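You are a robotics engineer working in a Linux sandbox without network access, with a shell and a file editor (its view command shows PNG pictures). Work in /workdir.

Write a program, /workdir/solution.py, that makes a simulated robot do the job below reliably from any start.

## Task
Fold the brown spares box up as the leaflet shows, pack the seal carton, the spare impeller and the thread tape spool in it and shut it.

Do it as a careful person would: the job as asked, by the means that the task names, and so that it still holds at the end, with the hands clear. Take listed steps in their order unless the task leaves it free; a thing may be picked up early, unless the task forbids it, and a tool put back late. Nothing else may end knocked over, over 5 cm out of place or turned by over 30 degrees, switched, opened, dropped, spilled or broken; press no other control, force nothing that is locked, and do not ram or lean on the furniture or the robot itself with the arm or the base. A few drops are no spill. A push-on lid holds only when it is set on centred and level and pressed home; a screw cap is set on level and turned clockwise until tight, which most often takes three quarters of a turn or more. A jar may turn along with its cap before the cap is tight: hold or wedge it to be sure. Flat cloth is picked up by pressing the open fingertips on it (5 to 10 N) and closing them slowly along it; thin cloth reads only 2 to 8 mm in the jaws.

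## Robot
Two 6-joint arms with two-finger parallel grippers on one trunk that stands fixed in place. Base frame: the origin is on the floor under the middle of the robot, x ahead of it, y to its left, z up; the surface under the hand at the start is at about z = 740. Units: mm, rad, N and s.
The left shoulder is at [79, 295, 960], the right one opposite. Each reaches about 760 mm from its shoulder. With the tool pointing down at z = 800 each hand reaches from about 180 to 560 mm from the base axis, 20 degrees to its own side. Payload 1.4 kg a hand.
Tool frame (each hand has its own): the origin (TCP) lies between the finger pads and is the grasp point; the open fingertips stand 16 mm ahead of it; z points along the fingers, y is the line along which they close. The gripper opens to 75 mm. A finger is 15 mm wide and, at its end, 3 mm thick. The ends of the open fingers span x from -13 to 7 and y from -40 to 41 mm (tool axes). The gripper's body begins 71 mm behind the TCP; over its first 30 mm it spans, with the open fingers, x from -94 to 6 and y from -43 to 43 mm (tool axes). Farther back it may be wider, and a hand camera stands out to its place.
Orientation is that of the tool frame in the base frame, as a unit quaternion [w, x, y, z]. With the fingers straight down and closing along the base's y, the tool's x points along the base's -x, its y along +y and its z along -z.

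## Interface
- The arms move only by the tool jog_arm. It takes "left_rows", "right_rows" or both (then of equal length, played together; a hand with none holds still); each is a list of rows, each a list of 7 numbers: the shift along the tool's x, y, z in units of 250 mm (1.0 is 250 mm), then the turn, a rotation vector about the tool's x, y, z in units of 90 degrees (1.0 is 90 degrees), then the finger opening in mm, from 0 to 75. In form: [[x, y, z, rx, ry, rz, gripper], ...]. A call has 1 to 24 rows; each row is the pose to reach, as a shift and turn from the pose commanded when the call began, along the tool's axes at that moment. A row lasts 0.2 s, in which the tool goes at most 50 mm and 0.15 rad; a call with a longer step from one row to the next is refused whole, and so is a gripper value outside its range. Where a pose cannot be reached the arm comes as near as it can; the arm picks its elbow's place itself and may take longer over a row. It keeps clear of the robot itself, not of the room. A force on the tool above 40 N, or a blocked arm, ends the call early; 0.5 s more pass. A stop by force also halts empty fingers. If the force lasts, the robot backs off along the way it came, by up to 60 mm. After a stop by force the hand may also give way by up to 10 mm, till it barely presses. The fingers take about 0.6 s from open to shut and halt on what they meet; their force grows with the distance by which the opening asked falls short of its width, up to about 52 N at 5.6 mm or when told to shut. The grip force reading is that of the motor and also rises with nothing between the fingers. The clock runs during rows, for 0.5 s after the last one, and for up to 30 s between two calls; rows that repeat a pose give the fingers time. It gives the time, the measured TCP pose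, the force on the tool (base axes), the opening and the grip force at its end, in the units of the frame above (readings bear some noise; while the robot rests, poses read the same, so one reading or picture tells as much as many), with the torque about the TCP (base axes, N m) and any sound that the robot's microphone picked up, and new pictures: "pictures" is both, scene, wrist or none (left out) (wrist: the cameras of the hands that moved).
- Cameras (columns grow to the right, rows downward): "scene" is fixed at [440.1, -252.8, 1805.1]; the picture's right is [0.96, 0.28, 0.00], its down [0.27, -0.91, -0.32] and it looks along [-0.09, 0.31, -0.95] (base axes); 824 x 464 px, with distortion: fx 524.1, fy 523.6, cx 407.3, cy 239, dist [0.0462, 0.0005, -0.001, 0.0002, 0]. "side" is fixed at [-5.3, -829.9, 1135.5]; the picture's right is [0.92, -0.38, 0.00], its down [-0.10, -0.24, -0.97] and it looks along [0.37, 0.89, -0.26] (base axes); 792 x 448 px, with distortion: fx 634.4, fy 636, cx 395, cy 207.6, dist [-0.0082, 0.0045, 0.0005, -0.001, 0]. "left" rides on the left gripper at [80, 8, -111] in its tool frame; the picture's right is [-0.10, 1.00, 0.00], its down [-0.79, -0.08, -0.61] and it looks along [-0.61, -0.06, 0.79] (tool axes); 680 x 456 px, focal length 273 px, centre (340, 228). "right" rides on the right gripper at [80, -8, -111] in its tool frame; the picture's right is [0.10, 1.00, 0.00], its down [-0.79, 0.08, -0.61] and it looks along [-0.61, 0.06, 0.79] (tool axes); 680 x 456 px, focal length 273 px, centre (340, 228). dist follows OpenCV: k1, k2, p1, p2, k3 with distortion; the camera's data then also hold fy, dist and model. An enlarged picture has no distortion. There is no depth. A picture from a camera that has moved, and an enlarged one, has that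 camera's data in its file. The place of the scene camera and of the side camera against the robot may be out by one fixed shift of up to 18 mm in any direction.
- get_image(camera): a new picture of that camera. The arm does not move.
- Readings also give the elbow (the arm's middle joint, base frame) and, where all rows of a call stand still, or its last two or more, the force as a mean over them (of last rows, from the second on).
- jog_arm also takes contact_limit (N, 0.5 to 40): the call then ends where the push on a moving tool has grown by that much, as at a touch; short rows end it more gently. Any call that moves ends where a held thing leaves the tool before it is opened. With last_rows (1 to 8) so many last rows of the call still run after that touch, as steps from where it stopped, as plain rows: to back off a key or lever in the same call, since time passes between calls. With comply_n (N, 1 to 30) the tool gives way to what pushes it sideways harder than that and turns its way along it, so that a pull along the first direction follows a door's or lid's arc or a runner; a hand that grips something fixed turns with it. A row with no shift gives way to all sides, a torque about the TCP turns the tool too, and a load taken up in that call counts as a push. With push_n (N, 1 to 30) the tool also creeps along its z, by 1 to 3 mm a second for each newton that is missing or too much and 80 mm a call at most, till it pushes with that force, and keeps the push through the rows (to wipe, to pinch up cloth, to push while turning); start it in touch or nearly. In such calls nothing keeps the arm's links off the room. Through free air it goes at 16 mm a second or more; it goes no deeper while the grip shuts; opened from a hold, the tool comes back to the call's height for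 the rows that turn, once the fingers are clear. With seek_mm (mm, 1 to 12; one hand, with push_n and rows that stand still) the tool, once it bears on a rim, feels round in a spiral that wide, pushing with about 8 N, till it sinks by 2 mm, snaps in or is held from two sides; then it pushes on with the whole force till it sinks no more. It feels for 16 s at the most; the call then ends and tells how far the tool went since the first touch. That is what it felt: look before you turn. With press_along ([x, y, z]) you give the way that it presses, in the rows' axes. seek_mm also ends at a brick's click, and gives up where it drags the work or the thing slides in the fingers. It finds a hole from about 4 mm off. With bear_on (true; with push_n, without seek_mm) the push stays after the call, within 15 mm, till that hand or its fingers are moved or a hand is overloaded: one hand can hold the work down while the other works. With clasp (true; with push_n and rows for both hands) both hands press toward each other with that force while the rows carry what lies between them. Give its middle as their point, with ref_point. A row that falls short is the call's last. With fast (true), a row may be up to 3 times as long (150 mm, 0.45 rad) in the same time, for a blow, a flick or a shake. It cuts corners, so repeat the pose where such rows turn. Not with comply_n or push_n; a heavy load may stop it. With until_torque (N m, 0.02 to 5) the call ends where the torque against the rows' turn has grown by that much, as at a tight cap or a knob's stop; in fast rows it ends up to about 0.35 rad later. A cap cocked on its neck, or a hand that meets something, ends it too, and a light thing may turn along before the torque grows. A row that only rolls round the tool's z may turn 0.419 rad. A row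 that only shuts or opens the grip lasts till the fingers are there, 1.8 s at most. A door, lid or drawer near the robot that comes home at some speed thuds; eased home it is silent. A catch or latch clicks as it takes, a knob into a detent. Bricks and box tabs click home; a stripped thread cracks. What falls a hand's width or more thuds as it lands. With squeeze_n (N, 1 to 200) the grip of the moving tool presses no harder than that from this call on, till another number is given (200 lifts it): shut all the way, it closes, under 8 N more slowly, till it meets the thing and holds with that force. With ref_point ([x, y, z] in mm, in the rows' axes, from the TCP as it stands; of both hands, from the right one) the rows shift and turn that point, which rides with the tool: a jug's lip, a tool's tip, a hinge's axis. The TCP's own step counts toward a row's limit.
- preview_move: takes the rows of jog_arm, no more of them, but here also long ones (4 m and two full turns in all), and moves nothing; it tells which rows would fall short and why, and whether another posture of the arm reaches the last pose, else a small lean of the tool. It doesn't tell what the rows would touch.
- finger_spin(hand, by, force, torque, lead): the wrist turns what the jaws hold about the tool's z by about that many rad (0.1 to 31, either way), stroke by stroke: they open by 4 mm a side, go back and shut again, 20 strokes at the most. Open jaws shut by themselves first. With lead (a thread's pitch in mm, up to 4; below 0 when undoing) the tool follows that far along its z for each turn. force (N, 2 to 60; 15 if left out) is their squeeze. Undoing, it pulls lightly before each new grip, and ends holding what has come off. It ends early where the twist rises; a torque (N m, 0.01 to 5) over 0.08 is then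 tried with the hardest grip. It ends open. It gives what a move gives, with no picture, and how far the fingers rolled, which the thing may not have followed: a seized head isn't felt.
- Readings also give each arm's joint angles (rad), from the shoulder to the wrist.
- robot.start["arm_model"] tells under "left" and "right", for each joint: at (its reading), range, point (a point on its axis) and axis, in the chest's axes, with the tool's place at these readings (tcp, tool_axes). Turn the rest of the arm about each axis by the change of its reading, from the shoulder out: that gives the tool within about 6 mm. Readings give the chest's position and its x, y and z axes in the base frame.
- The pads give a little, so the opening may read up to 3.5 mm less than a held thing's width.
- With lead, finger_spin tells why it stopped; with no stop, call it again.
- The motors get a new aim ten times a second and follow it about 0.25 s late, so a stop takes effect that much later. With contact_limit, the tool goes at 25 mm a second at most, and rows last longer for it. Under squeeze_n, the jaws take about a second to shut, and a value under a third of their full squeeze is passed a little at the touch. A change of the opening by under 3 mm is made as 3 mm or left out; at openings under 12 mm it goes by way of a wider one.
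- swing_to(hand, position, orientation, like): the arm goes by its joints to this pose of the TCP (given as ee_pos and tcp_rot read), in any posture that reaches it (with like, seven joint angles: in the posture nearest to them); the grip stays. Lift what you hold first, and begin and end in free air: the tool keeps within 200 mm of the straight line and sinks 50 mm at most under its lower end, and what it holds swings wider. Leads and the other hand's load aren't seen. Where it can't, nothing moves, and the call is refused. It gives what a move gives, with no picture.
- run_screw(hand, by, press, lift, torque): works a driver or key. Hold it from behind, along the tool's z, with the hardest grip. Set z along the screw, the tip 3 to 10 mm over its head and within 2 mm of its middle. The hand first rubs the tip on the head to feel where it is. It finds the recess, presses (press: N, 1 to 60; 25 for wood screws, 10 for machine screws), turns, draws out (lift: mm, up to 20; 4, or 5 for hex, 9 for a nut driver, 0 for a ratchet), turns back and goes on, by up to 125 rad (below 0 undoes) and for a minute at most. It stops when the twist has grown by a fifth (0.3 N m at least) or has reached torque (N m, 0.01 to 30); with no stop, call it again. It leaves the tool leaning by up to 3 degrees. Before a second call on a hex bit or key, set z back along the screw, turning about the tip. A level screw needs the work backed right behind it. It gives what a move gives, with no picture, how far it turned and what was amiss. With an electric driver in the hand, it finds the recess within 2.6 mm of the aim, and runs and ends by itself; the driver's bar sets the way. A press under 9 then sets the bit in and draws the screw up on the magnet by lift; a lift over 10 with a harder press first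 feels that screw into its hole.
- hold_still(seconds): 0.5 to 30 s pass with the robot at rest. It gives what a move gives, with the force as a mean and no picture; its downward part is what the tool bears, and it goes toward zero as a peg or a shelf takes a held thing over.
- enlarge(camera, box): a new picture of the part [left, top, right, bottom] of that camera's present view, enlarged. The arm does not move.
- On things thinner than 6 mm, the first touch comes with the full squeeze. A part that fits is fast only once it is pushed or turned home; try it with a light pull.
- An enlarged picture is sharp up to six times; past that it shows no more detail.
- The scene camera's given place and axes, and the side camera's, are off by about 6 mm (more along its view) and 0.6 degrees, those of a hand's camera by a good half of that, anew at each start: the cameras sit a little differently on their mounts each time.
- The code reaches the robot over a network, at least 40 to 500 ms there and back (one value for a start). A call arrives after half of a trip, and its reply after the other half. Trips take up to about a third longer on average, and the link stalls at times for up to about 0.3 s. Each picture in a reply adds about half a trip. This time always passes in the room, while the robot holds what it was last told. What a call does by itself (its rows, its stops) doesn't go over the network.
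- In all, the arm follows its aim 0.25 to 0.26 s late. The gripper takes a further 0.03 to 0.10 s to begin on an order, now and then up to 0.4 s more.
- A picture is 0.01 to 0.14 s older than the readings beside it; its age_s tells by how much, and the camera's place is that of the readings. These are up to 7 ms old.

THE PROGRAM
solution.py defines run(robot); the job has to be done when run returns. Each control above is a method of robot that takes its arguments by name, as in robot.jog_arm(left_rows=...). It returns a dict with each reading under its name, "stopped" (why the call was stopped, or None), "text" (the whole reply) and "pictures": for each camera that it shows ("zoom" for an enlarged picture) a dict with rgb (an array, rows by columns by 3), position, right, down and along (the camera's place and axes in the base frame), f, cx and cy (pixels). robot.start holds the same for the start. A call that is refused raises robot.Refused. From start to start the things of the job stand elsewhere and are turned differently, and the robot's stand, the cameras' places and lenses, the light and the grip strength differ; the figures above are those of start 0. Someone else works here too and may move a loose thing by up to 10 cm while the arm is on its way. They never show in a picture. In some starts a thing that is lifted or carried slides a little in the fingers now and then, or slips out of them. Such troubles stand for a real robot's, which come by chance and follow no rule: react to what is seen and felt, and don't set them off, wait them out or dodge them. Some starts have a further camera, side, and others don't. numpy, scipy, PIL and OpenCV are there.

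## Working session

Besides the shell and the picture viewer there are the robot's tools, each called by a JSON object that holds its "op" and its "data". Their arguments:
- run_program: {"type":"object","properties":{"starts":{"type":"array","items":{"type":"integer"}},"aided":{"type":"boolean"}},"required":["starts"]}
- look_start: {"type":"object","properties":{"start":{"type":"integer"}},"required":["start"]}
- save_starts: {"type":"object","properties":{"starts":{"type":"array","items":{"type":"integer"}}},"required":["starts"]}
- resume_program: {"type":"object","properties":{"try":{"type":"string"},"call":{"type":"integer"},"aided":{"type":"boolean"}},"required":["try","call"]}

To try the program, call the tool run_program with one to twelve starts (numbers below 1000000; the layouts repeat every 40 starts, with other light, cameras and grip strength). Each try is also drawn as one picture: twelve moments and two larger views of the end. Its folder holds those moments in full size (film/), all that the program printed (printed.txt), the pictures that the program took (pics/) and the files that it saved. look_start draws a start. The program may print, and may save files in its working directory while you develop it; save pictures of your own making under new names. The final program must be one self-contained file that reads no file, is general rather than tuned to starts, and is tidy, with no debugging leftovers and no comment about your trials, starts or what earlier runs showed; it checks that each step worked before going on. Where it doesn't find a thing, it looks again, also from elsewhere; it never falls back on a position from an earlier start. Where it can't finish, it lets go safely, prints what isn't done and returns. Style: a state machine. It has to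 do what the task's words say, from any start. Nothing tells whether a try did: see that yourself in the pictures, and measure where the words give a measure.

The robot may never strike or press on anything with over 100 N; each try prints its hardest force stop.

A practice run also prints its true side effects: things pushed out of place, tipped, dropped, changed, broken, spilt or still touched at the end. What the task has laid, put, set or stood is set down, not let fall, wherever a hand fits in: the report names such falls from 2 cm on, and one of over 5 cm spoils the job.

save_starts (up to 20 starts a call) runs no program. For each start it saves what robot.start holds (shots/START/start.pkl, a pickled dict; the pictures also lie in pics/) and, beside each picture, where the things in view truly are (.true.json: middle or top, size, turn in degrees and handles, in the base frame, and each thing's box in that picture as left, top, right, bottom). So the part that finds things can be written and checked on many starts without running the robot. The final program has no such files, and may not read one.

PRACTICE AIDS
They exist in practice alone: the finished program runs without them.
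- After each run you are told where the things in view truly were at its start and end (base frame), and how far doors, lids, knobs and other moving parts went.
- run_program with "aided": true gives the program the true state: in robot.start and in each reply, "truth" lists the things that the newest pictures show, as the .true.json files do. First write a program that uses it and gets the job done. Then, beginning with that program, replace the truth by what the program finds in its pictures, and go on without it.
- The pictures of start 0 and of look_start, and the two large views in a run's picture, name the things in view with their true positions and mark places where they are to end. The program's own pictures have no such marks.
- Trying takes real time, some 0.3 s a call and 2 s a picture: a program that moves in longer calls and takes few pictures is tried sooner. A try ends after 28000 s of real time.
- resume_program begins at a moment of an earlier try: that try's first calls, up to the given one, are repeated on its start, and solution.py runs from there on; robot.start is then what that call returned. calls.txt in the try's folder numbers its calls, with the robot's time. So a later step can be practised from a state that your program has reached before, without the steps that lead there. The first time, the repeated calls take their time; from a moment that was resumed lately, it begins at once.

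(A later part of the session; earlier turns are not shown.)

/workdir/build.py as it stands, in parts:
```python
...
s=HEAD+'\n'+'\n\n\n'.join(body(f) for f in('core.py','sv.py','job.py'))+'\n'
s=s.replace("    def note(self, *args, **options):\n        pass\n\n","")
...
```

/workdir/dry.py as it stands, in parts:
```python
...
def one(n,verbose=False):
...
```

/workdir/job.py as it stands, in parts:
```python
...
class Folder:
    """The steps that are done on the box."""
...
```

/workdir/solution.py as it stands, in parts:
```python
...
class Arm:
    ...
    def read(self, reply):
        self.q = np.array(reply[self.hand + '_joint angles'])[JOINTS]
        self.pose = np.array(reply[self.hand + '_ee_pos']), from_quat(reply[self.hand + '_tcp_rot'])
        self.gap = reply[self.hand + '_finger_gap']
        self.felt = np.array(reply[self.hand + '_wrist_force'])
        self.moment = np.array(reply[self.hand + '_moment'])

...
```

```bash
cd /workdir && nproc && time python dry.py 8 17 30 31 36 39 2>&1 | cut -c1-420; python -c "import ast;ast.parse(open('solution.py').read())"; grep -n "dev\b\|note(\|label\b\|open(\|pickle" solution.py | head; cp solution.py cand_116.py
```

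```text
2
8 R.l-12 >(280,400,338) >(340,520,288) R.l12 ASIDE ASIDE ASIDE >(280,360,348) >(360,0,38) >(420,-120,98) L.r12 >(400,-60,18) RB.l0 >(340,100,8) LB.l0 I.l12 LF.r12 >(320,80,8) RF.r0 >(320,40,28) F.r0 >(480,-120,38) wall.r-1 >(460,-100,48) RW.l46 >(460,-120,98) LW.r46 >(500,-120,98) flap.l46 impe.r0 cart.r15 spoo.r0 >(400,-240,148) shut.r25 [] 408c 38s
17 >S(480,160,6) L.l35 >(460,180,56) L.l12 >(460,180,66) R.l12 >(420,200,26) RB.l0 LB.l0 I.l12 >(420,180,26) LF.r-12 >(460,180,116) RF.l0 >(420,240,166) F.l10 >(500,300,176) wall.l1 >(500,140,156) RW.r46 >(460,140,136) LW.r46 flap.l16 impe.l24 >(440,80,106) cart.r24 PULLED ASIDE >(420,60,106) spoo.r24 >(440,40,176) >(440,40,206) shut.r25 [] 396c 35s
30 R.l25 >(440,240,244) L.l12 >(440,260,264) R.l0 >(500,260,314) LB.l0 >(440,260,344) RB.l0 >(460,260,344) I.l12 >(540,120,14) >(540,40,14) LF.r-12 >(540,280,134) RF.l12 >(560,300,164) >(500,280,184) F.l10 >(520,280,174) wall.l1 >(520,120,154) RW.r46 >(480,120,134) LW.r46 flap.l16 >(500,100,54) >(480,80,54) impe.r24 >(500,80,54) cart.l0 PULLED ASIDE >(480,0,54) spoo.r24 >(480,20,344) shut.l25 [] 412c 42s
31 L.l25 >(500,120,64) L.l12 >(500,120,74) R.l12 >(500,80,34) RB.l0 >(500,80,14) LB.l0 >(460,120,354) I.l12 >(460,120,14) LF.r-12 >(520,120,114) RF.l12 >(500,200,174) F.l10 >(500,200,164) wall.l1 >(500,120,154) RW.r46 >(480,120,134) LW.r46 flap.l16 >(480,60,104) impe.r15 >(480,60,94) cart.r24 PULLED ASIDE >(460,20,94) spoo.r24 >(480,180,24) >(440,180,14) shut.l25 [] 399c 49s
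36 >S(520,160,36) L.l25 >(480,160,56) L.l12 >(480,160,76) R.l12 >(500,180,26) RB.l0 >(460,180,26) LB.l0 >(460,200,16) I.l12 >(440,160,16) LF.r-12 >(500,180,96) >(500,180,126) RF.l12 >(500,240,166) >(480,240,176) F.l10 ['While rolling the front wall over the ears: the top of the front wall does not bend.'] 212c 20s
39 >S(460,200,8) L.l-12 >(460,200,58) L.l12 >(440,180,58) R.l12 >(420,160,38) RB.l0 >(440,160,18) LB.l0 I.l12 LF.r-12 >(460,180,118) RF.l0 >(420,240,168) F.l10 >(520,260,158) wall.l1 >(440,180,128) LW.r46 >(440,180,88) RW.l46 >(500,180,78) flap.r46 >(440,120,78) impe.r24 cart.l0 ASIDE >(420,60,78) spoo.r24 >(420,260,18) shut.l12 [] 391c 34s
1036:        for label in 1 + np.flatnonzero(stats[1:, 4] > 40):
1037:            place = np.array([*view.on_plane(middles[label], BENCH + self.height / 2, *camera)[:2], 0])
1039:                score, place = self.fit(view, camera, (mask & (labels == label)) - against, place)
real	2m1.931s
user	3m16.291s
sys	0m18.160s
```

```bash
cd /workdir && cat > t25.py <<'E'
from dry import *
o=Folder.miss
def m(s,h,p):
    r=o(s,h,p); print('miss',r.round(1),'force',s.rig.arms[h].force.round(1),file=sys.stderr); return r
Folder.miss=m
print(one(36)[-150:])
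E
python t25.py 2>&1 | tail -4; grep -h " top " runs/11[0134]*/log.txt | sed 's/.*\] [-0-9.]* \(tilt [0-9]* [0-9.]* \)\?\[/[/' | cut -c1-60 | head -50 | awk '{printf "%s | ", $0} NR%3==0{print ""}'
```

```text
miss [ 0.1 -0.8  3.1] force [0. 0. 0.]
miss [ 0.1 -0.8  3.1] force [0. 0. 0.]
miss [ 15.7  -1.4 -21. ] force [ 0.2  2.2 -5.6]
,180,126) RF.l12 >(500,240,166) >(480,240,176) F.l10 ['While rolling the front wall over the ears: the top of the front wall does not bend.'] 212c 20s
[  -2.8 -118.8   24. ] F[-1.  -0.3  3.7] g2.3/59.9 hold 10.5 | [   2.3 -120.4   18.5] F[0.1 0.1 3.1] g2.5/50.4 hold 10.7 | [  -2.6 -119.6   20.3] F[ 1.6 -0.6  2.9] g2.6/56.2 hold 12.5 | 
[  -0.6 -118.5   23.1] F[-1.4 -1.   5. ] g2.5/54.7 hold 11.6 | [  -0.6 -119.5   20.1] F[ 0.9 -0.7  3.3] g2.3/60.3 hold 13.0 | [  -1.3 -116.5   27.8] F[-0.6 -0.2  6.9] g2.6/52.3 hold 10.3 | 
[  -0.7 -116.1   27. ] F[-0.3  0.5  6.8] g2.8/52.2 hold 8.8 | [  -4.  -118.6   28.6] F[-1.1  1.   7.1] g2.6/52.3 hold 12.3 | [  -0.7 -118.8   27. ] F[-0.2  0.3  7. ] g2.3/59.5 hold 10.6 | 
[  -1.1 -119.2   20.2] F[-1.1 -0.9  3.4] g2.6/57.0 hold 12.3 | [  -0.3 -118.8   23.1] F[ 2.2 -0.2  4.9] g2.4/50.0 hold 10.4 | [  -2.2 -118.    22.5] F[-1.5 -0.8  3.9] g2.6/52.1 hold 11.6 | 
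[  -3.  -117.9   17.8] F[-0.5 -1.   2.9] g2.5/51.8 hold 10.6 | [   1.6 -119.2   28.4] F[0.  1.1 7.2] g2.7/53.1 hold 13.0 | [  -2.3 -118.5   25. ] F[-0.1  0.3  5.7] g2.3/57.9 hold 12.4 | 
[   0.5 -118.6   23.4] F[-0.6  0.2  5. ] g2.5/59.4 hold 12.2 | [   0.2 -119.1   19.2] F[ 0.2 -0.8  3.6] g2.4/55.3 hold 9.5 | [  -1.4 -120.7   25.2] F[-2.2 -0.9  7.2] g2.3/54.0 hold 10.2 | 
[   0.9 -120.6   20.9] F[-0.1 -1.4  3.3] g2.4/57.4 hold 10.4 | [   0.7 -119.    19.3] F[-0.1 -0.7  3.6] g2.6/50.4 hold 12.1 | [  -0.6 -118.7   21. ] F[-0.7  0.2  4.9] g2.3/59.7 hold 12.8 | 
[  -0.4 -119.3   28. ] F[-1.   0.8  6.9] g2.4/54.2 hold 9.8 | [  -0.7 -116.2   18.4] F[-2.1 -1.   2.7] g2.6/50.0 hold 11.2 | [  -0.5 -119.3   17.4] F[-1.6 -0.5  3.5] g2.5/53.4 hold 10.8 | 
[  -1.  -116.7   28.3] F[-0.3 -0.5  7.4] g2.4/58.1 hold 9.8 | [  -0.9 -118.5   22.9] F[-2.3  0.9  4. ] g2.2/56.7 hold 10.1 | [   0.4 -118.4   17.3] F[-0.1 -0.3  3.6] g2.5/59.6 hold 11.3 | 
[   0.8 -118.7   18.6] F[-0.4 -0.4  3.2] g2.7/56.2 hold 9.7 | [  -1.  -119.4   20. ] F[-0.8 -1.   3.5] g2.4/55.0 hold 12.3 | [  -1.1 -118.2   28.9] F[-0.6  1.1  5.7] g2.4/54.5 hold 11.6 | 
[   0.6 -118.8   19.8] F[-0.1 -1.5  3. ] g2.3/58.6 hold 10.1 | [   2.6 -113.6   31. ] F[ 0.3 -0.8  6.5] g2.4/51.7 hold 11.9 | [   0.3 -117.7   23.6] F[0.2 1.8 6.5] g2.4/59.8 hold 12.1 | 
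[   0.  -119.6   22.4] F[-1.1 -0.6  4.7] g2.5/51.8 hold 11.3 | [   2.1 -118.8   26.2] F[-1.4 -0.5  7. ] g2.4/56.5 hold 9.2 | [   2.2 -118.9   23.3] F[-0.6 -0.   5.2] g2.4/58.0 hold 10.9 | 
[  -0.6 -119.9   17.1] F[-1.5 -0.6  2.5] g2.4/58.0 hold 11.0 | [  -1.2 -118.9   24.5] F[-0.9  0.4  3.9] g2.3/54.5 hold 10.8 | [   0.4 -117.6   17.8] F[ 0.  -0.6  2.6] g2.6/49.9 hold 12.6 | 
[  -3.8 -119.1   22.7] F[-1.4 -0.5  3.9] g2.3/54.2 hold 9.5 | [  -0.5 -118.2   27. ] F[-0.1 -0.8  6.6] g2.4/54.0 hold 12.4 | [  -3.  -117.5   28.7] F[-0.7  1.2  6.7] g2.4/57.8 hold 12.3 | 
[   2.7 -120.1   21.3] F[-1.1 -2.6  2.4] g2.3/57.6 hold 10.1 | [  -2.1 -119.2   18.6] F[ 1.7 -1.2  3.5] g2.5/55.3 hold 7.8 | [  -0.5 -119.9   19.2] F[ 0.4 -1.5  3.4] g2.5/58.2 hold 10.3 | 
[  -0.6 -118.3   29.2] F[-0.6  1.1  7.8] g2.4/59.9 hold 11.4 | 
```

```bash
cd /workdir; cmp solution.py cand_116.py && head -12 solution.py
```

```text
"""Folds the spares box, packs the three parts in it and shuts it.

The arms are soft and their readings are off, so a Kalman filter keeps track of the joints' offsets, the cameras'
mounts, the box's place and its creases from the card's outline in the pictures. For each step a planner picks a
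hand, a grasp and a place for the box. A state machine takes the leaflet's steps one by one and checks each of them.
"""
import re
from collections import Counter
from contextlib import suppress
from enum import Enum
from itertools import compress, islice, product
```

{"op": "run_program", "data": {"starts": [300,301,302,303,304,305,306,307,308,309,310,311]}}

```text
start 300: the program ran to its end; ended at 1857 s after 751 calls; force stops 1, the hardest at 40 N; side effects: none; picture: runs/116_start300/film.png
truly, at the start (base frame, mm): brown spares box middle [404.0, 52.0, 741.0], turned -30.0 degrees; seal carton middle [444.0, -282.0, 752.0], turned -57.0 degrees; brown spares box inside top [404.0, 54.0, 743.0], turned -30.0 degrees; spare impeller middle [439.0, -189.0, 751.0], turned -46.0 degrees; thread tape spool middle [626.0, -231.0, 749.0], turned 117.0 degrees; brown spares box left front ear middle [258.0, 30.0, 741.0], turned to -0.0 degrees (shut 90.0, open 0.0); brown spares box left side middle [305.0, 110.0, 741.0], turned to -0.0 degrees (shut 90.0, open 0.0); brown spares box front wall middle [356.0, -29.0, 741.0], turned to -0.0 degrees (shut 90.0, open 0.0); brown spares box wall top middle [340.0, -56.0, 741.0], turned to -0.0 degrees (shut 90.0, open 0.0); brown spares box inner wall middle [325.0, -82.0, 741.0], turned to -0.0 degrees (shut 90.0, open 0.0); brown spares box left back ear middle [352.0, 190.0, 741.0], turned to 0.0 degrees (shut 90.0, open 0.0); brown spares box back wall middle [451.0, 134.0, 741.0], turned to -0.0 degrees (shut 90.0, open 0.0); brown spares box right front ear middle [455.0, -85.0, 741.0], turned to -0.0 degrees (shut 90.0, open 0.0); brown spares box right side middle [502.0, -6.0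, 741.0], turned to -0.0 degrees (shut 90.0, open 0.0); brown spares box left lid wing middle [410.0, 265.0, 741.0], turned to 0.0 degrees (shut 90.0, open 0.0); brown spares box lid middle [497.0, 210.0, 741.0], turned to -0.0 degrees (shut 90.0, open 0.0)
truly, at the end (base frame, mm): brown spares box middle [451.0, 40.0, 741.0], turned -158.0 degrees; seal carton middle [497.0, 74.0, 755.0], turned 112.0 degrees; brown spares box inside top [452.0, 39.0, 743.0], turned -158.0 degrees; spare impeller middle [469.0, 15.0, 754.0], turned 23.0 degrees; thread tape spool middle [408.0, 32.0, 752.0], turned 142.0 degrees; brown spares box wall top middle [427.0, 99.0, 797.0], turned to 80.0 degrees (shut 90.0, open 0.0); brown spares box front wall middle [426.0, 102.0, 769.0], turned to 89.6 degrees (shut 90.0, open 0.0); brown spares box right front ear middle [374.0, 77.0, 769.0], turned to 89.6 degrees (shut 90.0, open 0.0); brown spares box inner wall middle [428.0, 96.0, 771.0], turned to 99.2 degrees (shut 90.0, open 0.0); brown spares box left front ear middle [480.0, 121.0, 769.0], turned to 89.6 degrees (shut 90.0, open 0.0); brown spares box lid flap middle [430.0, 91.0, 770.0], turned to 85.8 degrees (shut 90.0, open 0.0)
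truly, parts that move: brown spares box left front ear turns from 90 (shut) to 0 (open) degrees: -0 at the start, -22.1 to 147.9 on the way, 89.6 at the end; brown spares box left side turns from 90 (shut) to 0 (open) degrees: -0 at the start, -0 to 146 on the way, 89.5 at the end; brown spares box front wall turns from 90 (shut) to 0 (open) degrees: -0 at the start, -1.7 to 90.4 on the way, 89.6 at the end; brown spares box wall top turns from 90 (shut) to 0 (open) degrees: -0 at the start, -1.4 to 97.7 on the way, 80 at the end; brown spares box inner wall turns from 90 (shut) to 0 (open) degrees: -0 at the start, -0 to 109.4 on the way, 99.2 at the end; brown spares box left back ear turns from 90 (shut) to 0 (open) degrees: 0 at the start, -22.3 to 147.6 on the way, 90 at the end; brown spares box back wall turns from 90 (shut) to 0 (open) degrees: -0 at the start, -0.8 to 90.4 on the way, 87.8 at the end; brown spares box right front ear turns from 90 (shut) to 0 (open) degrees: -0 at the start, -27.3 to 147.4 on the way, 89.6 at the end
While standing the sides up: the box does not look as expected.
While turning the front ears in: a move was stopped: stopped in row 5 (left hand): the force on the tool passed its limit at 40 N (the readings are from after the stop); the commanded pose is now the measured one.
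The box is folded, packed and shut.

start 301: the program ran to its end; ended at 1586 s after 634 calls; force stops 0; side effects: none; picture: runs/116_start301/film.png
truly, at the start (base frame, mm): brown spares box middle [356.0, 90.0, 741.0], turned -17.0 degrees; seal carton middle [531.0, -127.0, 752.0], turned 56.0 degrees; brown spares box inside top [357.0, 91.0, 743.0], turned -17.0 degrees; spare impeller middle [320.0, -154.0, 751.0], turned -41.0 degrees; thread tape spool middle [411.0, -160.0, 749.0], turned -79.0 degrees; brown spares box inner wall middle [312.0, -60.0, 741.0], turned to -0.0 degrees (shut 90.0, open 0.0); brown spares box wall top middle [321.0, -30.0, 741.0], turned to -0.0 degrees (shut 90.0, open 0.0); brown spares box left side middle [247.0, 122.0, 741.0], turned to -0.0 degrees (shut 90.0, open 0.0); brown spares box left front ear middle [221.0, 33.0, 741.0], turned to -0.0 degrees (shut 90.0, open 0.0); brown spares box right front ear middle [439.0, -32.0, 741.0], turned to -0.0 degrees (shut 90.0, open 0.0); brown spares box front wall middle [329.0, -1.0, 741.0], turned to -0.0 degrees (shut 90.0, open 0.0); brown spares box left back ear middle [274.0, 211.0, 741.0], turned to 0.0 degrees (shut 90.0, open 0.0); brown spares box back wall middle [383.0, 180.0, 741.0], turned to -0.0 degrees (shut 90.0, open 0.0); brown spares box left lid wing middle [312.0, 297.0, 741.0], turned to 0.0 degrees (shut 90.0, open 0.0); brown spares box right side middle [466.0, 57.0, 741.0], turned to -0.0 degrees (shut 90.0, open 0.0); brown spares box lid middle [409.0, 265.0, 741.0], turned to -0.0 degrees (shut 90.0, open 0.0)
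truly, at the end (base frame, mm): brown spares box middle [459.0, 9.0, 741.0], turned -12.0 degrees; seal carton middle [405.0, 10.0, 755.0], turned 81.0 degrees; brown spares box inside top [460.0, 11.0, 743.0], turned -12.0 degrees; spare impeller middle [457.0, 30.0, 754.0], turned 111.0 degrees; thread tape spool middle [503.0, -11.0, 752.0], turned 133.0 degrees; brown spares box left back ear middle [417.0, 84.0, 769.0], turned to 89.5 degrees (shut 90.0, open 0.0)
truly, parts that move: brown spares box inner wall turns from 90 (shut) to 0 (open) degrees: -0 at the start, -0.2 to 108.5 on the way, 99.7 at the end; brown spares box wall top turns from 90 (shut) to 0 (open) degrees: -0 at the start, -1.4 to 97.8 on the way, 79.4 at the end; brown spares box left side turns from 90 (shut) to 0 (open) degrees: -0 at the start, -0 to 147.6 on the way, 89.7 at the end; brown spares box left front ear turns from 90 (shut) to 0 (open) degrees: -0 at the start, -26.9 to 147.7 on the way, 89.6 at the end; brown spares box right front ear turns from 90 (shut) to 0 (open) degrees: -0 at the start, -28.5 to 147.7 on the way, 89.6 at the end; brown spares box front wall turns from 90 (shut) to 0 (open) degrees: -0 at the start, -1.7 to 90.4 on the way, 89.6 at the end; brown spares box left back ear turns from 90 (shut) to 0 (open) degrees: 0 at the start, -27.2 to 147.9 on the way, 89.5 at the end; brown spares box back wall turns from 90 (shut) to 0 (open) degrees: -0 at the start, -1.3 to 90.4 on the way, 87.8 at the end
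While standing the sides up: the box does not look as expected.
The box is folded, packed and shut.

start 302: the program ran to its end; ended at 1702 s after 595 calls; force stops 0; side effects: none; picture: runs/116_start302/film.png
truly, at the start (base frame, mm): brown spares box middle [375.0, 21.0, 741.0], turned 53.0 degrees; seal carton middle [209.0, -237.0, 752.0], turned 107.0 degrees; brown spares box inside top [373.0, 22.0, 743.0], turned 53.0 degrees; spare impeller middle [352.0, -373.0, 751.0], turned -49.0 degrees; thread tape spool middle [541.0, -218.0, 749.0], turned 7.0 degrees; brown spares box left back ear middle [232.0, -16.0, 741.0], turned to 0.0 degrees (shut 90.0, open 0.0); brown spares box back wall middle [299.0, 77.0, 741.0], turned to -0.0 degrees (shut 90.0, open 0.0); brown spares box left side middle [306.0, -71.0, 741.0], turned to -0.0 degrees (shut 90.0, open 0.0); brown spares box left lid wing middle [164.0, 50.0, 741.0], turned to 0.0 degrees (shut 90.0, open 0.0); brown spares box lid middle [228.0, 130.0, 741.0], turned to -0.0 degrees (shut 90.0, open 0.0); brown spares box left front ear middle [381.0, -126.0, 741.0], turned to -0.0 degrees (shut 90.0, open 0.0); brown spares box right back ear middle [368.0, 167.0, 741.0], turned to 0.0 degrees (shut 90.0, open 0.0); brown spares box front wall middle [450.0, -36.0, 741.0], turned to -0.0 degrees (shut 90.0, open 0.0); brown spares box right side middle [443.0, 112.0, 741.0], turned to -0.0 degrees (shut 90.0, open 0.0); brown spares box right lid wing middle [286.0, 214.0, 741.0], turned to 0.0 degrees (shut 90.0, open 0.0); brown spares box lid flap middle [160.0, 180.0, 741.0], turned to 0.0 degrees (shut 90.0, open 0.0)
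truly, at the end (base frame, mm): brown spares box middle [368.0, -65.0, 741.0], turned -176.0 degrees; seal carton middle [423.0, -52.0, 755.0], turned 93.0 degrees; brown spares box inside top [368.0, -67.0, 743.0], turned -176.0 degrees; spare impeller middle [376.0, -94.0, 754.0], turned 122.0 degrees; thread tape spool middle [325.0, -56.0, 752.0], turned -110.0 degrees; brown spares box right back ear middle [316.0, -132.0, 769.0], turned to 89.5 degrees (shut 90.0, open 0.0); brown spares box back wall middle [373.0, -133.0, 769.0], turned to 87.8 degrees (shut 90.0, open 0.0)
truly, parts that move: brown spares box left back ear turns from 90 (shut) to 0 (open) degrees: 0 at the start, -25.1 to 147.2 on the way, 89.5 at the end; brown spares box back wall turns from 90 (shut) to 0 (open) degrees: -0 at the start, -0.8 to 90.2 on the way, 87.8 at the end; brown spares box left side turns from 90 (shut) to 0 (open) degrees: -0 at the start, -0 to 146.9 on the way, 89.7 at the end; brown spares box left lid wing turns from 90 (shut) to 0 (open) degrees: 0 at the start, 0 to 149.3 on the way, 88.2 at the end; brown spares box lid turns from 90 (shut) to 0 (open) degrees: -0 at the start, -2.9 to 94 on the way, 94 at the end; brown spares box left front ear turns from 90 (shut) to 0 (open) degrees: -0 at the start, -24.8 to 148 on the way, 89.6 at the end; brown spares box right back ear turns from 90 (shut) to 0 (open) degrees: 0 at the start, -24.8 to 147.6 on the way, 89.5 at the end; brown spares box front wall turns from 90 (shut) to 0 (open) degrees: -0 at the start, -1.3 to 90.4 on the way, 89.6 at the end
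The box is folded, packed and shut.

start 303: the program ran to its end; ended at 1937 s after 677 calls; force stops 0; side effects: none; picture: runs/116_start303/film.png
truly, at the start (base frame, mm): brown spares box middle [446.0, 151.0, 741.0], turned -26.0 degrees; seal carton middle [529.0, -100.0, 752.0], turned -119.0 degrees; brown spares box inside top [447.0, 153.0, 743.0], turned -26.0 degrees; spare impeller middle [600.0, 0.0, 751.0], turned -1.0 degrees; thread tape spool middle [344.0, -114.0, 749.0], turned 172.0 degrees; brown spares box inner wall middle [378.0, 11.0, 741.0], turned to -0.0 degrees (shut 90.0, open 0.0); brown spares box left side middle [343.0, 201.0, 741.0], turned to -0.0 degrees (shut 90.0, open 0.0); brown spares box wall top middle [392.0, 39.0, 741.0], turned to -0.0 degrees (shut 90.0, open 0.0); brown spares box left back ear middle [384.0, 284.0, 741.0], turned to 0.0 degrees (shut 90.0, open 0.0); brown spares box left front ear middle [303.0, 118.0, 741.0], turned to -0.0 degrees (shut 90.0, open 0.0); brown spares box front wall middle [405.0, 66.0, 741.0], turned to -0.0 degrees (shut 90.0, open 0.0); brown spares box back wall middle [487.0, 236.0, 741.0], turned to -0.0 degrees (shut 90.0, open 0.0); brown spares box right front ear middle [508.0, 18.0, 741.0], turned to -0.0 degrees (shut 90.0, open 0.0); brown spares box left lid wing middle [435.0, 364.0, 741.0], turned to 0.0 degrees (shut 90.0, open 0.0); brown spares box lid middle [526.0, 316.0, 741.0], turned to -0.0 degrees (shut 90.0, open 0.0); brown spares box right side middle [549.0, 102.0, 741.0], turned to -0.0 degrees (shut 90.0, open 0.0)
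truly, at the end (base frame, mm): brown spares box middle [403.0, -2.0, 741.0], turned -170.0 degrees; seal carton middle [453.0, 17.0, 755.0], turned 102.0 degrees; brown spares box inside top [403.0, -3.0, 743.0], turned -170.0 degrees; spare impeller middle [412.0, -28.0, 754.0], turned -80.0 degrees; thread tape spool middle [361.0, 3.0, 752.0], turned -9.0 degrees
truly, parts that move: brown spares box inner wall turns from 90 (shut) to 0 (open) degrees: -0 at the start, -0 to 108.1 on the way, 99.8 at the end; brown spares box left side turns from 90 (shut) to 0 (open) degrees: -0 at the start, -0 to 145.8 on the way, 88.7 at the end; brown spares box wall top turns from 90 (shut) to 0 (open) degrees: -0 at the start, -1.3 to 97.2 on the way, 79.3 at the end; brown spares box left back ear turns from 90 (shut) to 0 (open) degrees: 0 at the start, -22.1 to 147.6 on the way, 89.5 at the end; brown spares box left front ear turns from 90 (shut) to 0 (open) degrees: -0 at the start, -21.8 to 148.1 on the way, 89.6 at the end; brown spares box front wall turns from 90 (shut) to 0 (open) degrees: -0 at the start, -0.7 to 90.5 on the way, 89.6 at the end; brown spares box back wall turns from 90 (shut) to 0 (open) degrees: -0 at the start, -1 to 90.5 on the way, 87.8 at the end; brown spares box right front ear turns from 90 (shut) to 0 (open) degrees: -0 at the start, -27.8 to 147.5 on the way, 89.6 at the end
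While standing the sides up: the box does not look as expected.
While rolling the front wall over the ears: a move was stopped: stopped in row 4 (right hand): the arm was blocked (hand on something outside); the commanded pose is now the measured one.
The box is folded, packed and shut.

start 304: the program ran to its end; ended at 1643 s after 609 calls; force stops 0; side effects: none; picture: runs/116_start304/film.png
truly, at the start (base frame, mm): brown spares box middle [374.0, 235.0, 741.0], turned -156.0 degrees; seal carton middle [261.0, 5.0, 752.0], turned 48.0 degrees; brown spares box inside top [374.0, 233.0, 743.0], turned -156.0 degrees; spare impeller middle [258.0, -147.0, 751.0], turned -9.0 degrees; thread tape spool middle [493.0, -110.0, 749.0], turned 67.0 degrees; brown spares box right side middle [269.0, 189.0, 741.0], turned to -0.0 degrees (shut 90.0, open 0.0); brown spares box right front ear middle [232.0, 274.0, 741.0], turned to -0.0 degrees (shut 90.0, open 0.0); brown spares box front wall middle [336.0, 321.0, 741.0], turned to -0.0 degrees (shut 90.0, open 0.0); brown spares box wall top middle [324.0, 349.0, 741.0], turned to -0.0 degrees (shut 90.0, open 0.0); brown spares box right lid wing middle [354.0, 23.0, 741.0], turned to 0.0 degrees (shut 90.0, open 0.0); brown spares box inner wall middle [312.0, 377.0, 741.0], turned to -0.0 degrees (shut 90.0, open 0.0); brown spares box right back ear middle [306.0, 104.0, 741.0], turned to 0.0 degrees (shut 90.0, open 0.0); brown spares box back wall middle [411.0, 148.0, 741.0], turned to -0.0 degrees (shut 90.0, open 0.0); brown spares box left side middle [478.0, 280.0, 741.0], turned to -0.0 degrees (shut 90.0, open 0.0); brown spares box left front ear middle [441.0,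 365.0, 741.0], turned to -0.0 degrees (shut 90.0, open 0.0); brown spares box lid middle [447.0, 67.0, 741.0], turned to -0.0 degrees (shut 90.0, open 0.0)
truly, at the end (base frame, mm): brown spares box middle [410.0, 6.0, 741.0], turned -19.0 degrees; seal carton middle [356.0, 14.0, 755.0], turned 72.0 degrees; brown spares box inside top [411.0, 7.0, 743.0], turned -19.0 degrees; spare impeller middle [416.0, 38.0, 754.0], turned -167.0 degrees; thread tape spool middle [450.0, -29.0, 752.0], turned 105.0 degrees
truly, parts that move: brown spares box right side turns from 90 (shut) to 0 (open) degrees: -0 at the start, -0 to 146.8 on the way, 88.9 at the end; brown spares box right front ear turns from 90 (shut) to 0 (open) degrees: -0 at the start, -24.5 to 148.1 on the way, 89.6 at the end; brown spares box front wall turns from 90 (shut) to 0 (open) degrees: -0 at the start, -2.4 to 90.4 on the way, 89.5 at the end; brown spares box wall top turns from 90 (shut) to 0 (open) degrees: -0 at the start, -1.3 to 96.7 on the way, 81.7 at the end; brown spares box right lid wing turns from 90 (shut) to 0 (open) degrees: 0 at the start, 0 to 148.3 on the way, 87.7 at the end; brown spares box inner wall turns from 90 (shut) to 0 (open) degrees: -0 at the start, -0.2 to 101.3 on the way, 97.5 at the end; brown spares box right back ear turns from 90 (shut) to 0 (open) degrees: 0 at the start, -24.8 to 147.7 on the way, 90 at the end; brown spares box back wall turns from 90 (shut) to 0 (open) degrees: -0 at the start, -1.2 to 90.4 on the way, 87.8 at the end
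The box is folded, packed and shut.

start 305: the program ran to its end; ended at 1806 s after 665 calls; force stops 0; side effects: none; picture: runs/116_start305/film.png
truly, at the start (base frame, mm): brown spares box middle [368.0, 178.0, 741.0], turned -23.0 degrees; seal carton middle [419.0, -62.0, 752.0], turned -112.0 degrees; brown spares box inside top [368.0, 180.0, 743.0], turned -23.0 degrees; spare impeller middle [338.0, -80.0, 751.0], turned 173.0 degrees; thread tape spool middle [380.0, -208.0, 749.0], turned -115.0 degrees; brown spares box inner wall middle [307.0, 35.0, 741.0], turned to -0.0 degrees (shut 90.0, open 0.0); brown spares box wall top middle [319.0, 63.0, 741.0], turned to -0.0 degrees (shut 90.0, open 0.0); brown spares box right front ear middle [436.0, 49.0, 741.0], turned to -0.0 degrees (shut 90.0, open 0.0); brown spares box left side middle [262.0, 223.0, 741.0], turned to -0.0 degrees (shut 90.0, open 0.0); brown spares box front wall middle [331.0, 92.0, 741.0], turned to -0.0 degrees (shut 90.0, open 0.0); brown spares box left front ear middle [226.0, 138.0, 741.0], turned to -0.0 degrees (shut 90.0, open 0.0); brown spares box left back ear middle [299.0, 308.0, 741.0], turned to 0.0 degrees (shut 90.0, open 0.0); brown spares box back wall middle [404.0, 265.0, 741.0], turned to -0.0 degrees (shut 90.0, open 0.0); brown spares box right side middle [473.0, 134.0, 741.0], turned to -0.0 degrees (shut 90.0, open 0.0); brown spares box right back ear middle [509.0, 219.0, 741.0], turned to 0.0 degrees (shut 90.0, open 0.0); brown spares box left lid wing middle [346.0, 390.0, 741.0], turned to 0.0 degrees (shut 90.0, open 0.0)
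truly, at the end (base frame, mm): brown spares box middle [416.0, 317.0, 741.0], turned 41.0 degrees; seal carton middle [383.0, 273.0, 755.0], turned -51.0 degrees; brown spares box inside top [415.0, 318.0, 743.0], turned 41.0 degrees; spare impeller middle [392.0, 333.0, 754.0], turned -71.0 degrees; thread tape spool middle [460.0, 332.0, 752.0], turned 2.0 degrees; brown spares box left back ear middle [331.0, 327.0, 769.0], turned to 89.5 degrees (shut 90.0, open 0.0); brown spares box back wall middle [372.0, 367.0, 769.0], turned to 87.8 degrees (shut 90.0, open 0.0); brown spares box right back ear middle [418.0, 402.0, 769.0], turned to 89.5 degrees (shut 90.0, open 0.0); brown spares box lid middle [412.0, 322.0, 794.0], turned to 94.4 degrees (shut 90.0, open 0.0); brown spares box left lid wing middle [351.0, 266.0, 774.0], turned to 88.5 degrees (shut 90.0, open 0.0); brown spares box left side middle [351.0, 259.0, 769.0], turned to 89.7 degrees (shut 90.0, open 0.0); brown spares box right lid wing middle [475.0, 375.0, 774.0], turned to 88.5 degrees (shut 90.0, open 0.0); brown spares box right side middle [482.0, 374.0, 769.0], turned to 89.7 degrees (shut 90.0, open 0.0); brown spares box wall top middle [458.0, 269.0, 797.0], turned to 79.2 degrees (shut 90.0, open 0.0); brown spares box lid flap middle [453.0, 275.0, 769.0], turned to 85.4 degrees (shut 90.0, open 0.0); brown spares box inner wall middle [456.0, 272.0, 771.0], turned to 99.9 degrees (shut 90.0, open 0.0)
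truly, parts that move: brown spares box inner wall turns from 90 (shut) to 0 (open) degrees: -0 at the start, -0 to 110 on the way, 99.9 at the end; brown spares box wall top turns from 90 (shut) to 0 (open) degrees: -0 at the start, -1.4 to 97.6 on the way, 79.2 at the end; brown spares box right front ear turns from 90 (shut) to 0 (open) degrees: -0 at the start, -32.7 to 147.8 on the way, 89.6 at the end; brown spares box left side turns from 90 (shut) to 0 (open) degrees: -0 at the start, -0 to 146.6 on the way, 89.7 at the end; brown spares box front wall turns from 90 (shut) to 0 (open) degrees: -0 at the start, -0.8 to 90.4 on the way, 89.6 at the end; brown spares box left front ear turns from 90 (shut) to 0 (open) degrees: -0 at the start, -23.8 to 148.1 on the way, 89.6 at the end; brown spares box left back ear turns from 90 (shut) to 0 (open) degrees: 0 at the start, -24 to 147.7 on the way, 89.5 at the end; brown spares box back wall turns from 90 (shut) to 0 (open) degrees: -0 at the start, -0.8 to 90.4 on the way, 87.8 at the end
The box is folded, packed and shut.

start 306: the program ran to its end; ended at 1459 s after 591 calls; force stops 0; side effects: none; picture: runs/116_start306/film.png
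truly, at the start (base frame, mm): brown spares box middle [429.0, 34.0, 741.0], turned 32.0 degrees; seal carton middle [426.0, -248.0, 752.0], turned -145.0 degrees; brown spares box inside top [428.0, 35.0, 743.0], turned 32.0 degrees; spare impeller middle [584.0, -271.0, 751.0], turned -156.0 degrees; thread tape spool middle [306.0, -141.0, 749.0], turned 119.0 degrees; brown spares box left back ear middle [283.0, 52.0, 741.0], turned to 0.0 degrees (shut 90.0, open 0.0); brown spares box left lid wing middle [244.0, 138.0, 741.0], turned to 0.0 degrees (shut 90.0, open 0.0); brown spares box left side middle [332.0, -27.0, 741.0], turned to -0.0 degrees (shut 90.0, open 0.0); brown spares box back wall middle [379.0, 114.0, 741.0], turned to -0.0 degrees (shut 90.0, open 0.0); brown spares box lid middle [332.0, 189.0, 741.0], turned to -0.0 degrees (shut 90.0, open 0.0); brown spares box lid flap middle [288.0, 261.0, 741.0], turned to -0.0 degrees (shut 90.0, open 0.0); brown spares box left front ear middle [381.0, -105.0, 741.0], turned to -0.0 degrees (shut 90.0, open 0.0); brown spares box right lid wing middle [418.0, 246.0, 741.0], turned to 0.0 degrees (shut 90.0, open 0.0); brown spares box right back ear middle [477.0, 172.0, 741.0], turned to 0.0 degrees (shut 90.0, open 0.0); brown spares box front wall middle [478.0, -47.0, 741.0], turned to -0.0 degrees (shut 90.0, open 0.0); brown spares box right side middle [526.0, 94.0, 741.0], turned to -0.0 degrees (shut 90.0, open 0.0)
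truly, at the end (base frame, mm): brown spares box middle [405.0, -4.0, 741.0], turned -16.0 degrees; seal carton middle [352.0, -1.0, 755.0], turned -106.0 degrees; brown spares box inside top [405.0, -3.0, 743.0], turned -16.0 degrees; spare impeller middle [409.0, 24.0, 754.0], turned -170.0 degrees; thread tape spool middle [444.0, -26.0, 752.0], turned 159.0 degrees; brown spares box left back ear middle [368.0, 73.0, 769.0], turned to 89.5 degrees (shut 90.0, open 0.0)
truly, parts that move: brown spares box left back ear turns from 90 (shut) to 0 (open) degrees: 0 at the start, -24.1 to 147.7 on the way, 89.5 at the end; brown spares box left lid wing turns from 90 (shut) to 0 (open) degrees: 0 at the start, 0 to 146.6 on the way, 88.1 at the end; brown spares box left side turns from 90 (shut) to 0 (open) degrees: -0 at the start, -0 to 146.5 on the way, 89.7 at the end; brown spares box back wall turns from 90 (shut) to 0 (open) degrees: -0 at the start, -1.2 to 90.5 on the way, 87.8 at the end; brown spares box lid turns from 90 (shut) to 0 (open) degrees: -0 at the start, -1.5 to 94 on the way, 94 at the end; brown spares box lid flap turns from 90 (shut) to 0 (open) degrees: -0 at the start, -0 to 121.6 on the way, 85.9 at the end; brown spares box left front ear turns from 90 (shut) to 0 (open) degrees: -0 at the start, -23.8 to 147.6 on the way, 89.6 at the end; brown spares box right lid wing turns from 90 (shut) to 0 (open) degrees: 0 at the start, 0 to 150.1 on the way, 88.9 at the end
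The box is folded, packed and shut.

start 307: the program ran to its end; ended at 1433 s after 571 calls; force stops 0; side effects: none; picture: runs/116_start307/film.png
truly, at the start (base frame, mm): brown spares box middle [356.0, 301.0, 741.0], turned -19.0 degrees; seal carton middle [328.0, -12.0, 752.0], turned 31.0 degrees; brown spares box inside top [357.0, 302.0, 743.0], turned -19.0 degrees; spare impeller middle [425.0, -43.0, 751.0], turned -162.0 degrees; thread tape spool middle [535.0, 109.0, 749.0], turned 55.0 degrees; brown spares box front wall middle [325.0, 212.0, 741.0], turned to -0.0 degrees (shut 90.0, open 0.0); brown spares box wall top middle [315.0, 183.0, 741.0], turned to -0.0 degrees (shut 90.0, open 0.0); brown spares box inner wall middle [305.0, 154.0, 741.0], turned to -0.0 degrees (shut 90.0, open 0.0); brown spares box left front ear middle [218.0, 251.0, 741.0], turned to -0.0 degrees (shut 90.0, open 0.0); brown spares box left side middle [248.0, 338.0, 741.0], turned to -0.0 degrees (shut 90.0, open 0.0); brown spares box right front ear middle [434.0, 176.0, 741.0], turned to -0.0 degrees (shut 90.0, open 0.0); brown spares box right side middle [464.0, 263.0, 741.0], turned to -0.0 degrees (shut 90.0, open 0.0); brown spares box back wall middle [387.0, 390.0, 741.0], turned to -0.0 degrees (shut 90.0, open 0.0); brown spares box left back ear middle [279.0, 426.0, 741.0], turned to 0.0 degrees (shut 90.0, open 0.0); brown spares box right back ear middle [494.0, 351.0, 741.0], turned to 0.0 degrees (shut 90.0, open 0.0); brown spares box lid middle [416.0, 474.0, 741.0], turned to -0.0 degrees (shut 90.0, open 0.0)
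truly, at the end (base frame, mm): brown spares box middle [438.0, 262.0, 741.0], turned 28.0 degrees; seal carton middle [399.0, 230.0, 755.0], turned 117.0 degrees; brown spares box inside top [437.0, 264.0, 743.0], turned 28.0 degrees; spare impeller middle [421.0, 285.0, 754.0], turned -89.0 degrees; thread tape spool middle [484.0, 276.0, 752.0], turned -175.0 degrees; brown spares box left back ear middle [358.0, 291.0, 769.0], turned to 89.5 degrees (shut 90.0, open 0.0); brown spares box back wall middle [407.0, 322.0, 769.0], turned to 87.8 degrees (shut 90.0, open 0.0); brown spares box right back ear middle [459.0, 345.0, 769.0], turned to 89.5 degrees (shut 90.0, open 0.0); brown spares box lid middle [435.0, 269.0, 794.0], turned to 94.2 degrees (shut 90.0, open 0.0); brown spares box left lid wing middle [363.0, 228.0, 774.0], turned to 89.2 degrees (shut 90.0, open 0.0); brown spares box left side middle [362.0, 222.0, 769.0], turned to 89.7 degrees (shut 90.0, open 0.0); brown spares box right lid wing middle [509.0, 305.0, 774.0], turned to 88.2 degrees (shut 90.0, open 0.0); brown spares box right side middle [515.0, 303.0, 769.0], turned to 89.7 degrees (shut 90.0, open 0.0); brown spares box wall top middle [468.0, 206.0, 797.0], turned to 80.0 degrees (shut 90.0, open 0.0); brown spares box left front ear middle [417.0, 179.0, 769.0], turned to 89.6 degrees (shut 90.0, open 0.0); brown spares box lid flap middle [464.0, 214.0, 769.0], turned to 85.7 degrees (shut 90.0, open 0.0)
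truly, parts that move: brown spares box front wall turns from 90 (shut) to 0 (open) degrees: -0 at the start, -1.6 to 90.4 on the way, 89.6 at the end; brown spares box wall top turns from 90 (shut) to 0 (open) degrees: -0 at the start, -2.5 to 97.3 on the way, 80 at the end; brown spares box inner wall turns from 90 (shut) to 0 (open) degrees: -0 at the start, -0 to 109.6 on the way, 99.2 at the end; brown spares box left front ear turns from 90 (shut) to 0 (open) degrees: -0 at the start, -22.9 to 147.3 on the way, 89.6 at the end; brown spares box left side turns from 90 (shut) to 0 (open) degrees: -0 at the start, -0 to 146.2 on the way, 89.7 at the end; brown spares box right front ear turns from 90 (shut) to 0 (open) degrees: -0 at the start, -30.5 to 147.4 on the way, 89.6 at the end; brown spares box right side turns from 90 (shut) to 0 (open) degrees: -0 at the start, -0 to 149 on the way, 89.7 at the end; brown spares box back wall turns from 90 (shut) to 0 (open) degrees: -0 at the start, -1.5 to 90.4 on the way, 87.8 at the end
The box is folded, packed and shut.

start 308: the program ran to its end; ended at 1786 s after 645 calls; force stops 0; side effects: none; picture: runs/116_start308/film.png
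truly, at the start (base frame, mm): brown spares box middle [459.0, 97.0, 741.0], turned -169.0 degrees; seal carton middle [373.0, -238.0, 752.0], turned -49.0 degrees; brown spares box inside top [460.0, 96.0, 743.0], turned -169.0 degrees; spare impeller middle [699.0, -93.0, 751.0], turned 86.0 degrees; thread tape spool middle [667.0, -221.0, 749.0], turned -90.0 degrees; brown spares box right side middle [347.0, 76.0, 741.0], turned to -0.0 degrees (shut 90.0, open 0.0); brown spares box right front ear middle [330.0, 167.0, 741.0], turned to -0.0 degrees (shut 90.0, open 0.0); brown spares box right back ear middle [365.0, -15.0, 741.0], turned to 0.0 degrees (shut 90.0, open 0.0); brown spares box right lid wing middle [393.0, -104.0, 741.0], turned to 0.0 degrees (shut 90.0, open 0.0); brown spares box front wall middle [442.0, 190.0, 741.0], turned to -0.0 degrees (shut 90.0, open 0.0); brown spares box lid flap middle [509.0, -166.0, 741.0], turned to -0.0 degrees (shut 90.0, open 0.0); brown spares box back wall middle [477.0, 5.0, 741.0], turned to -0.0 degrees (shut 90.0, open 0.0); brown spares box wall top middle [436.0, 220.0, 741.0], turned to -0.0 degrees (shut 90.0, open 0.0); brown spares box inner wall middle [431.0, 250.0, 741.0], turned to -0.0 degrees (shut 90.0, open 0.0); brown spares box lid middle [493.0, -83.0, 741.0], turned to -0.0 degrees (shut 90.0, open 0.0); brown spares box left side middle [572.0, 119.0, 741.0], turned to -0.0 degrees (shut 90.0, open 0.0)
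truly, at the end (base frame, mm): brown spares box middle [401.0, 16.0, 741.0], turned -9.0 degrees; seal carton middle [348.0, 12.0, 755.0], turned -98.0 degrees; brown spares box inside top [401.0, 18.0, 743.0], turned -9.0 degrees; spare impeller middle [400.0, 46.0, 754.0], turned 77.0 degrees; thread tape spool middle [440.0, -4.0, 752.0], turned -15.0 degrees; brown spares box left back ear middle [353.0, 87.0, 769.0], turned to 89.5 degrees (shut 90.0, open 0.0)
truly, parts that move: brown spares box right side turns from 90 (shut) to 0 (open) degrees: -0 at the start, -0 to 146.1 on the way, 89.5 at the end; brown spares box right front ear turns from 90 (shut) to 0 (open) degrees: -0 at the start, -22.7 to 147.5 on the way, 89.6 at the end; brown spares box right back ear turns from 90 (shut) to 0 (open) degrees: 0 at the start, -23 to 147.7 on the way, 89.5 at the end; brown spares box right lid wing turns from 90 (shut) to 0 (open) degrees: 0 at the start, 0 to 149.5 on the way, 89.1 at the end; brown spares box front wall turns from 90 (shut) to 0 (open) degrees: -0 at the start, -1.6 to 90.5 on the way, 89.6 at the end; brown spares box lid flap turns from 90 (shut) to 0 (open) degrees: -0 at the start, -0 to 120.4 on the way, 85.8 at the end; brown spares box back wall turns from 90 (shut) to 0 (open) degrees: -0 at the start, -1.8 to 90.5 on the way, 88.9 at the end; brown spares box wall top turns from 90 (shut) to 0 (open) degrees: -0 at the start, -1.2 to 97.7 on the way, 81.2 at the end
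The box is folded, packed and shut.

start 309: the program ran to its end; ended at 1683 s after 661 calls; force stops 0; side effects: none; picture: runs/116_start309/film.png
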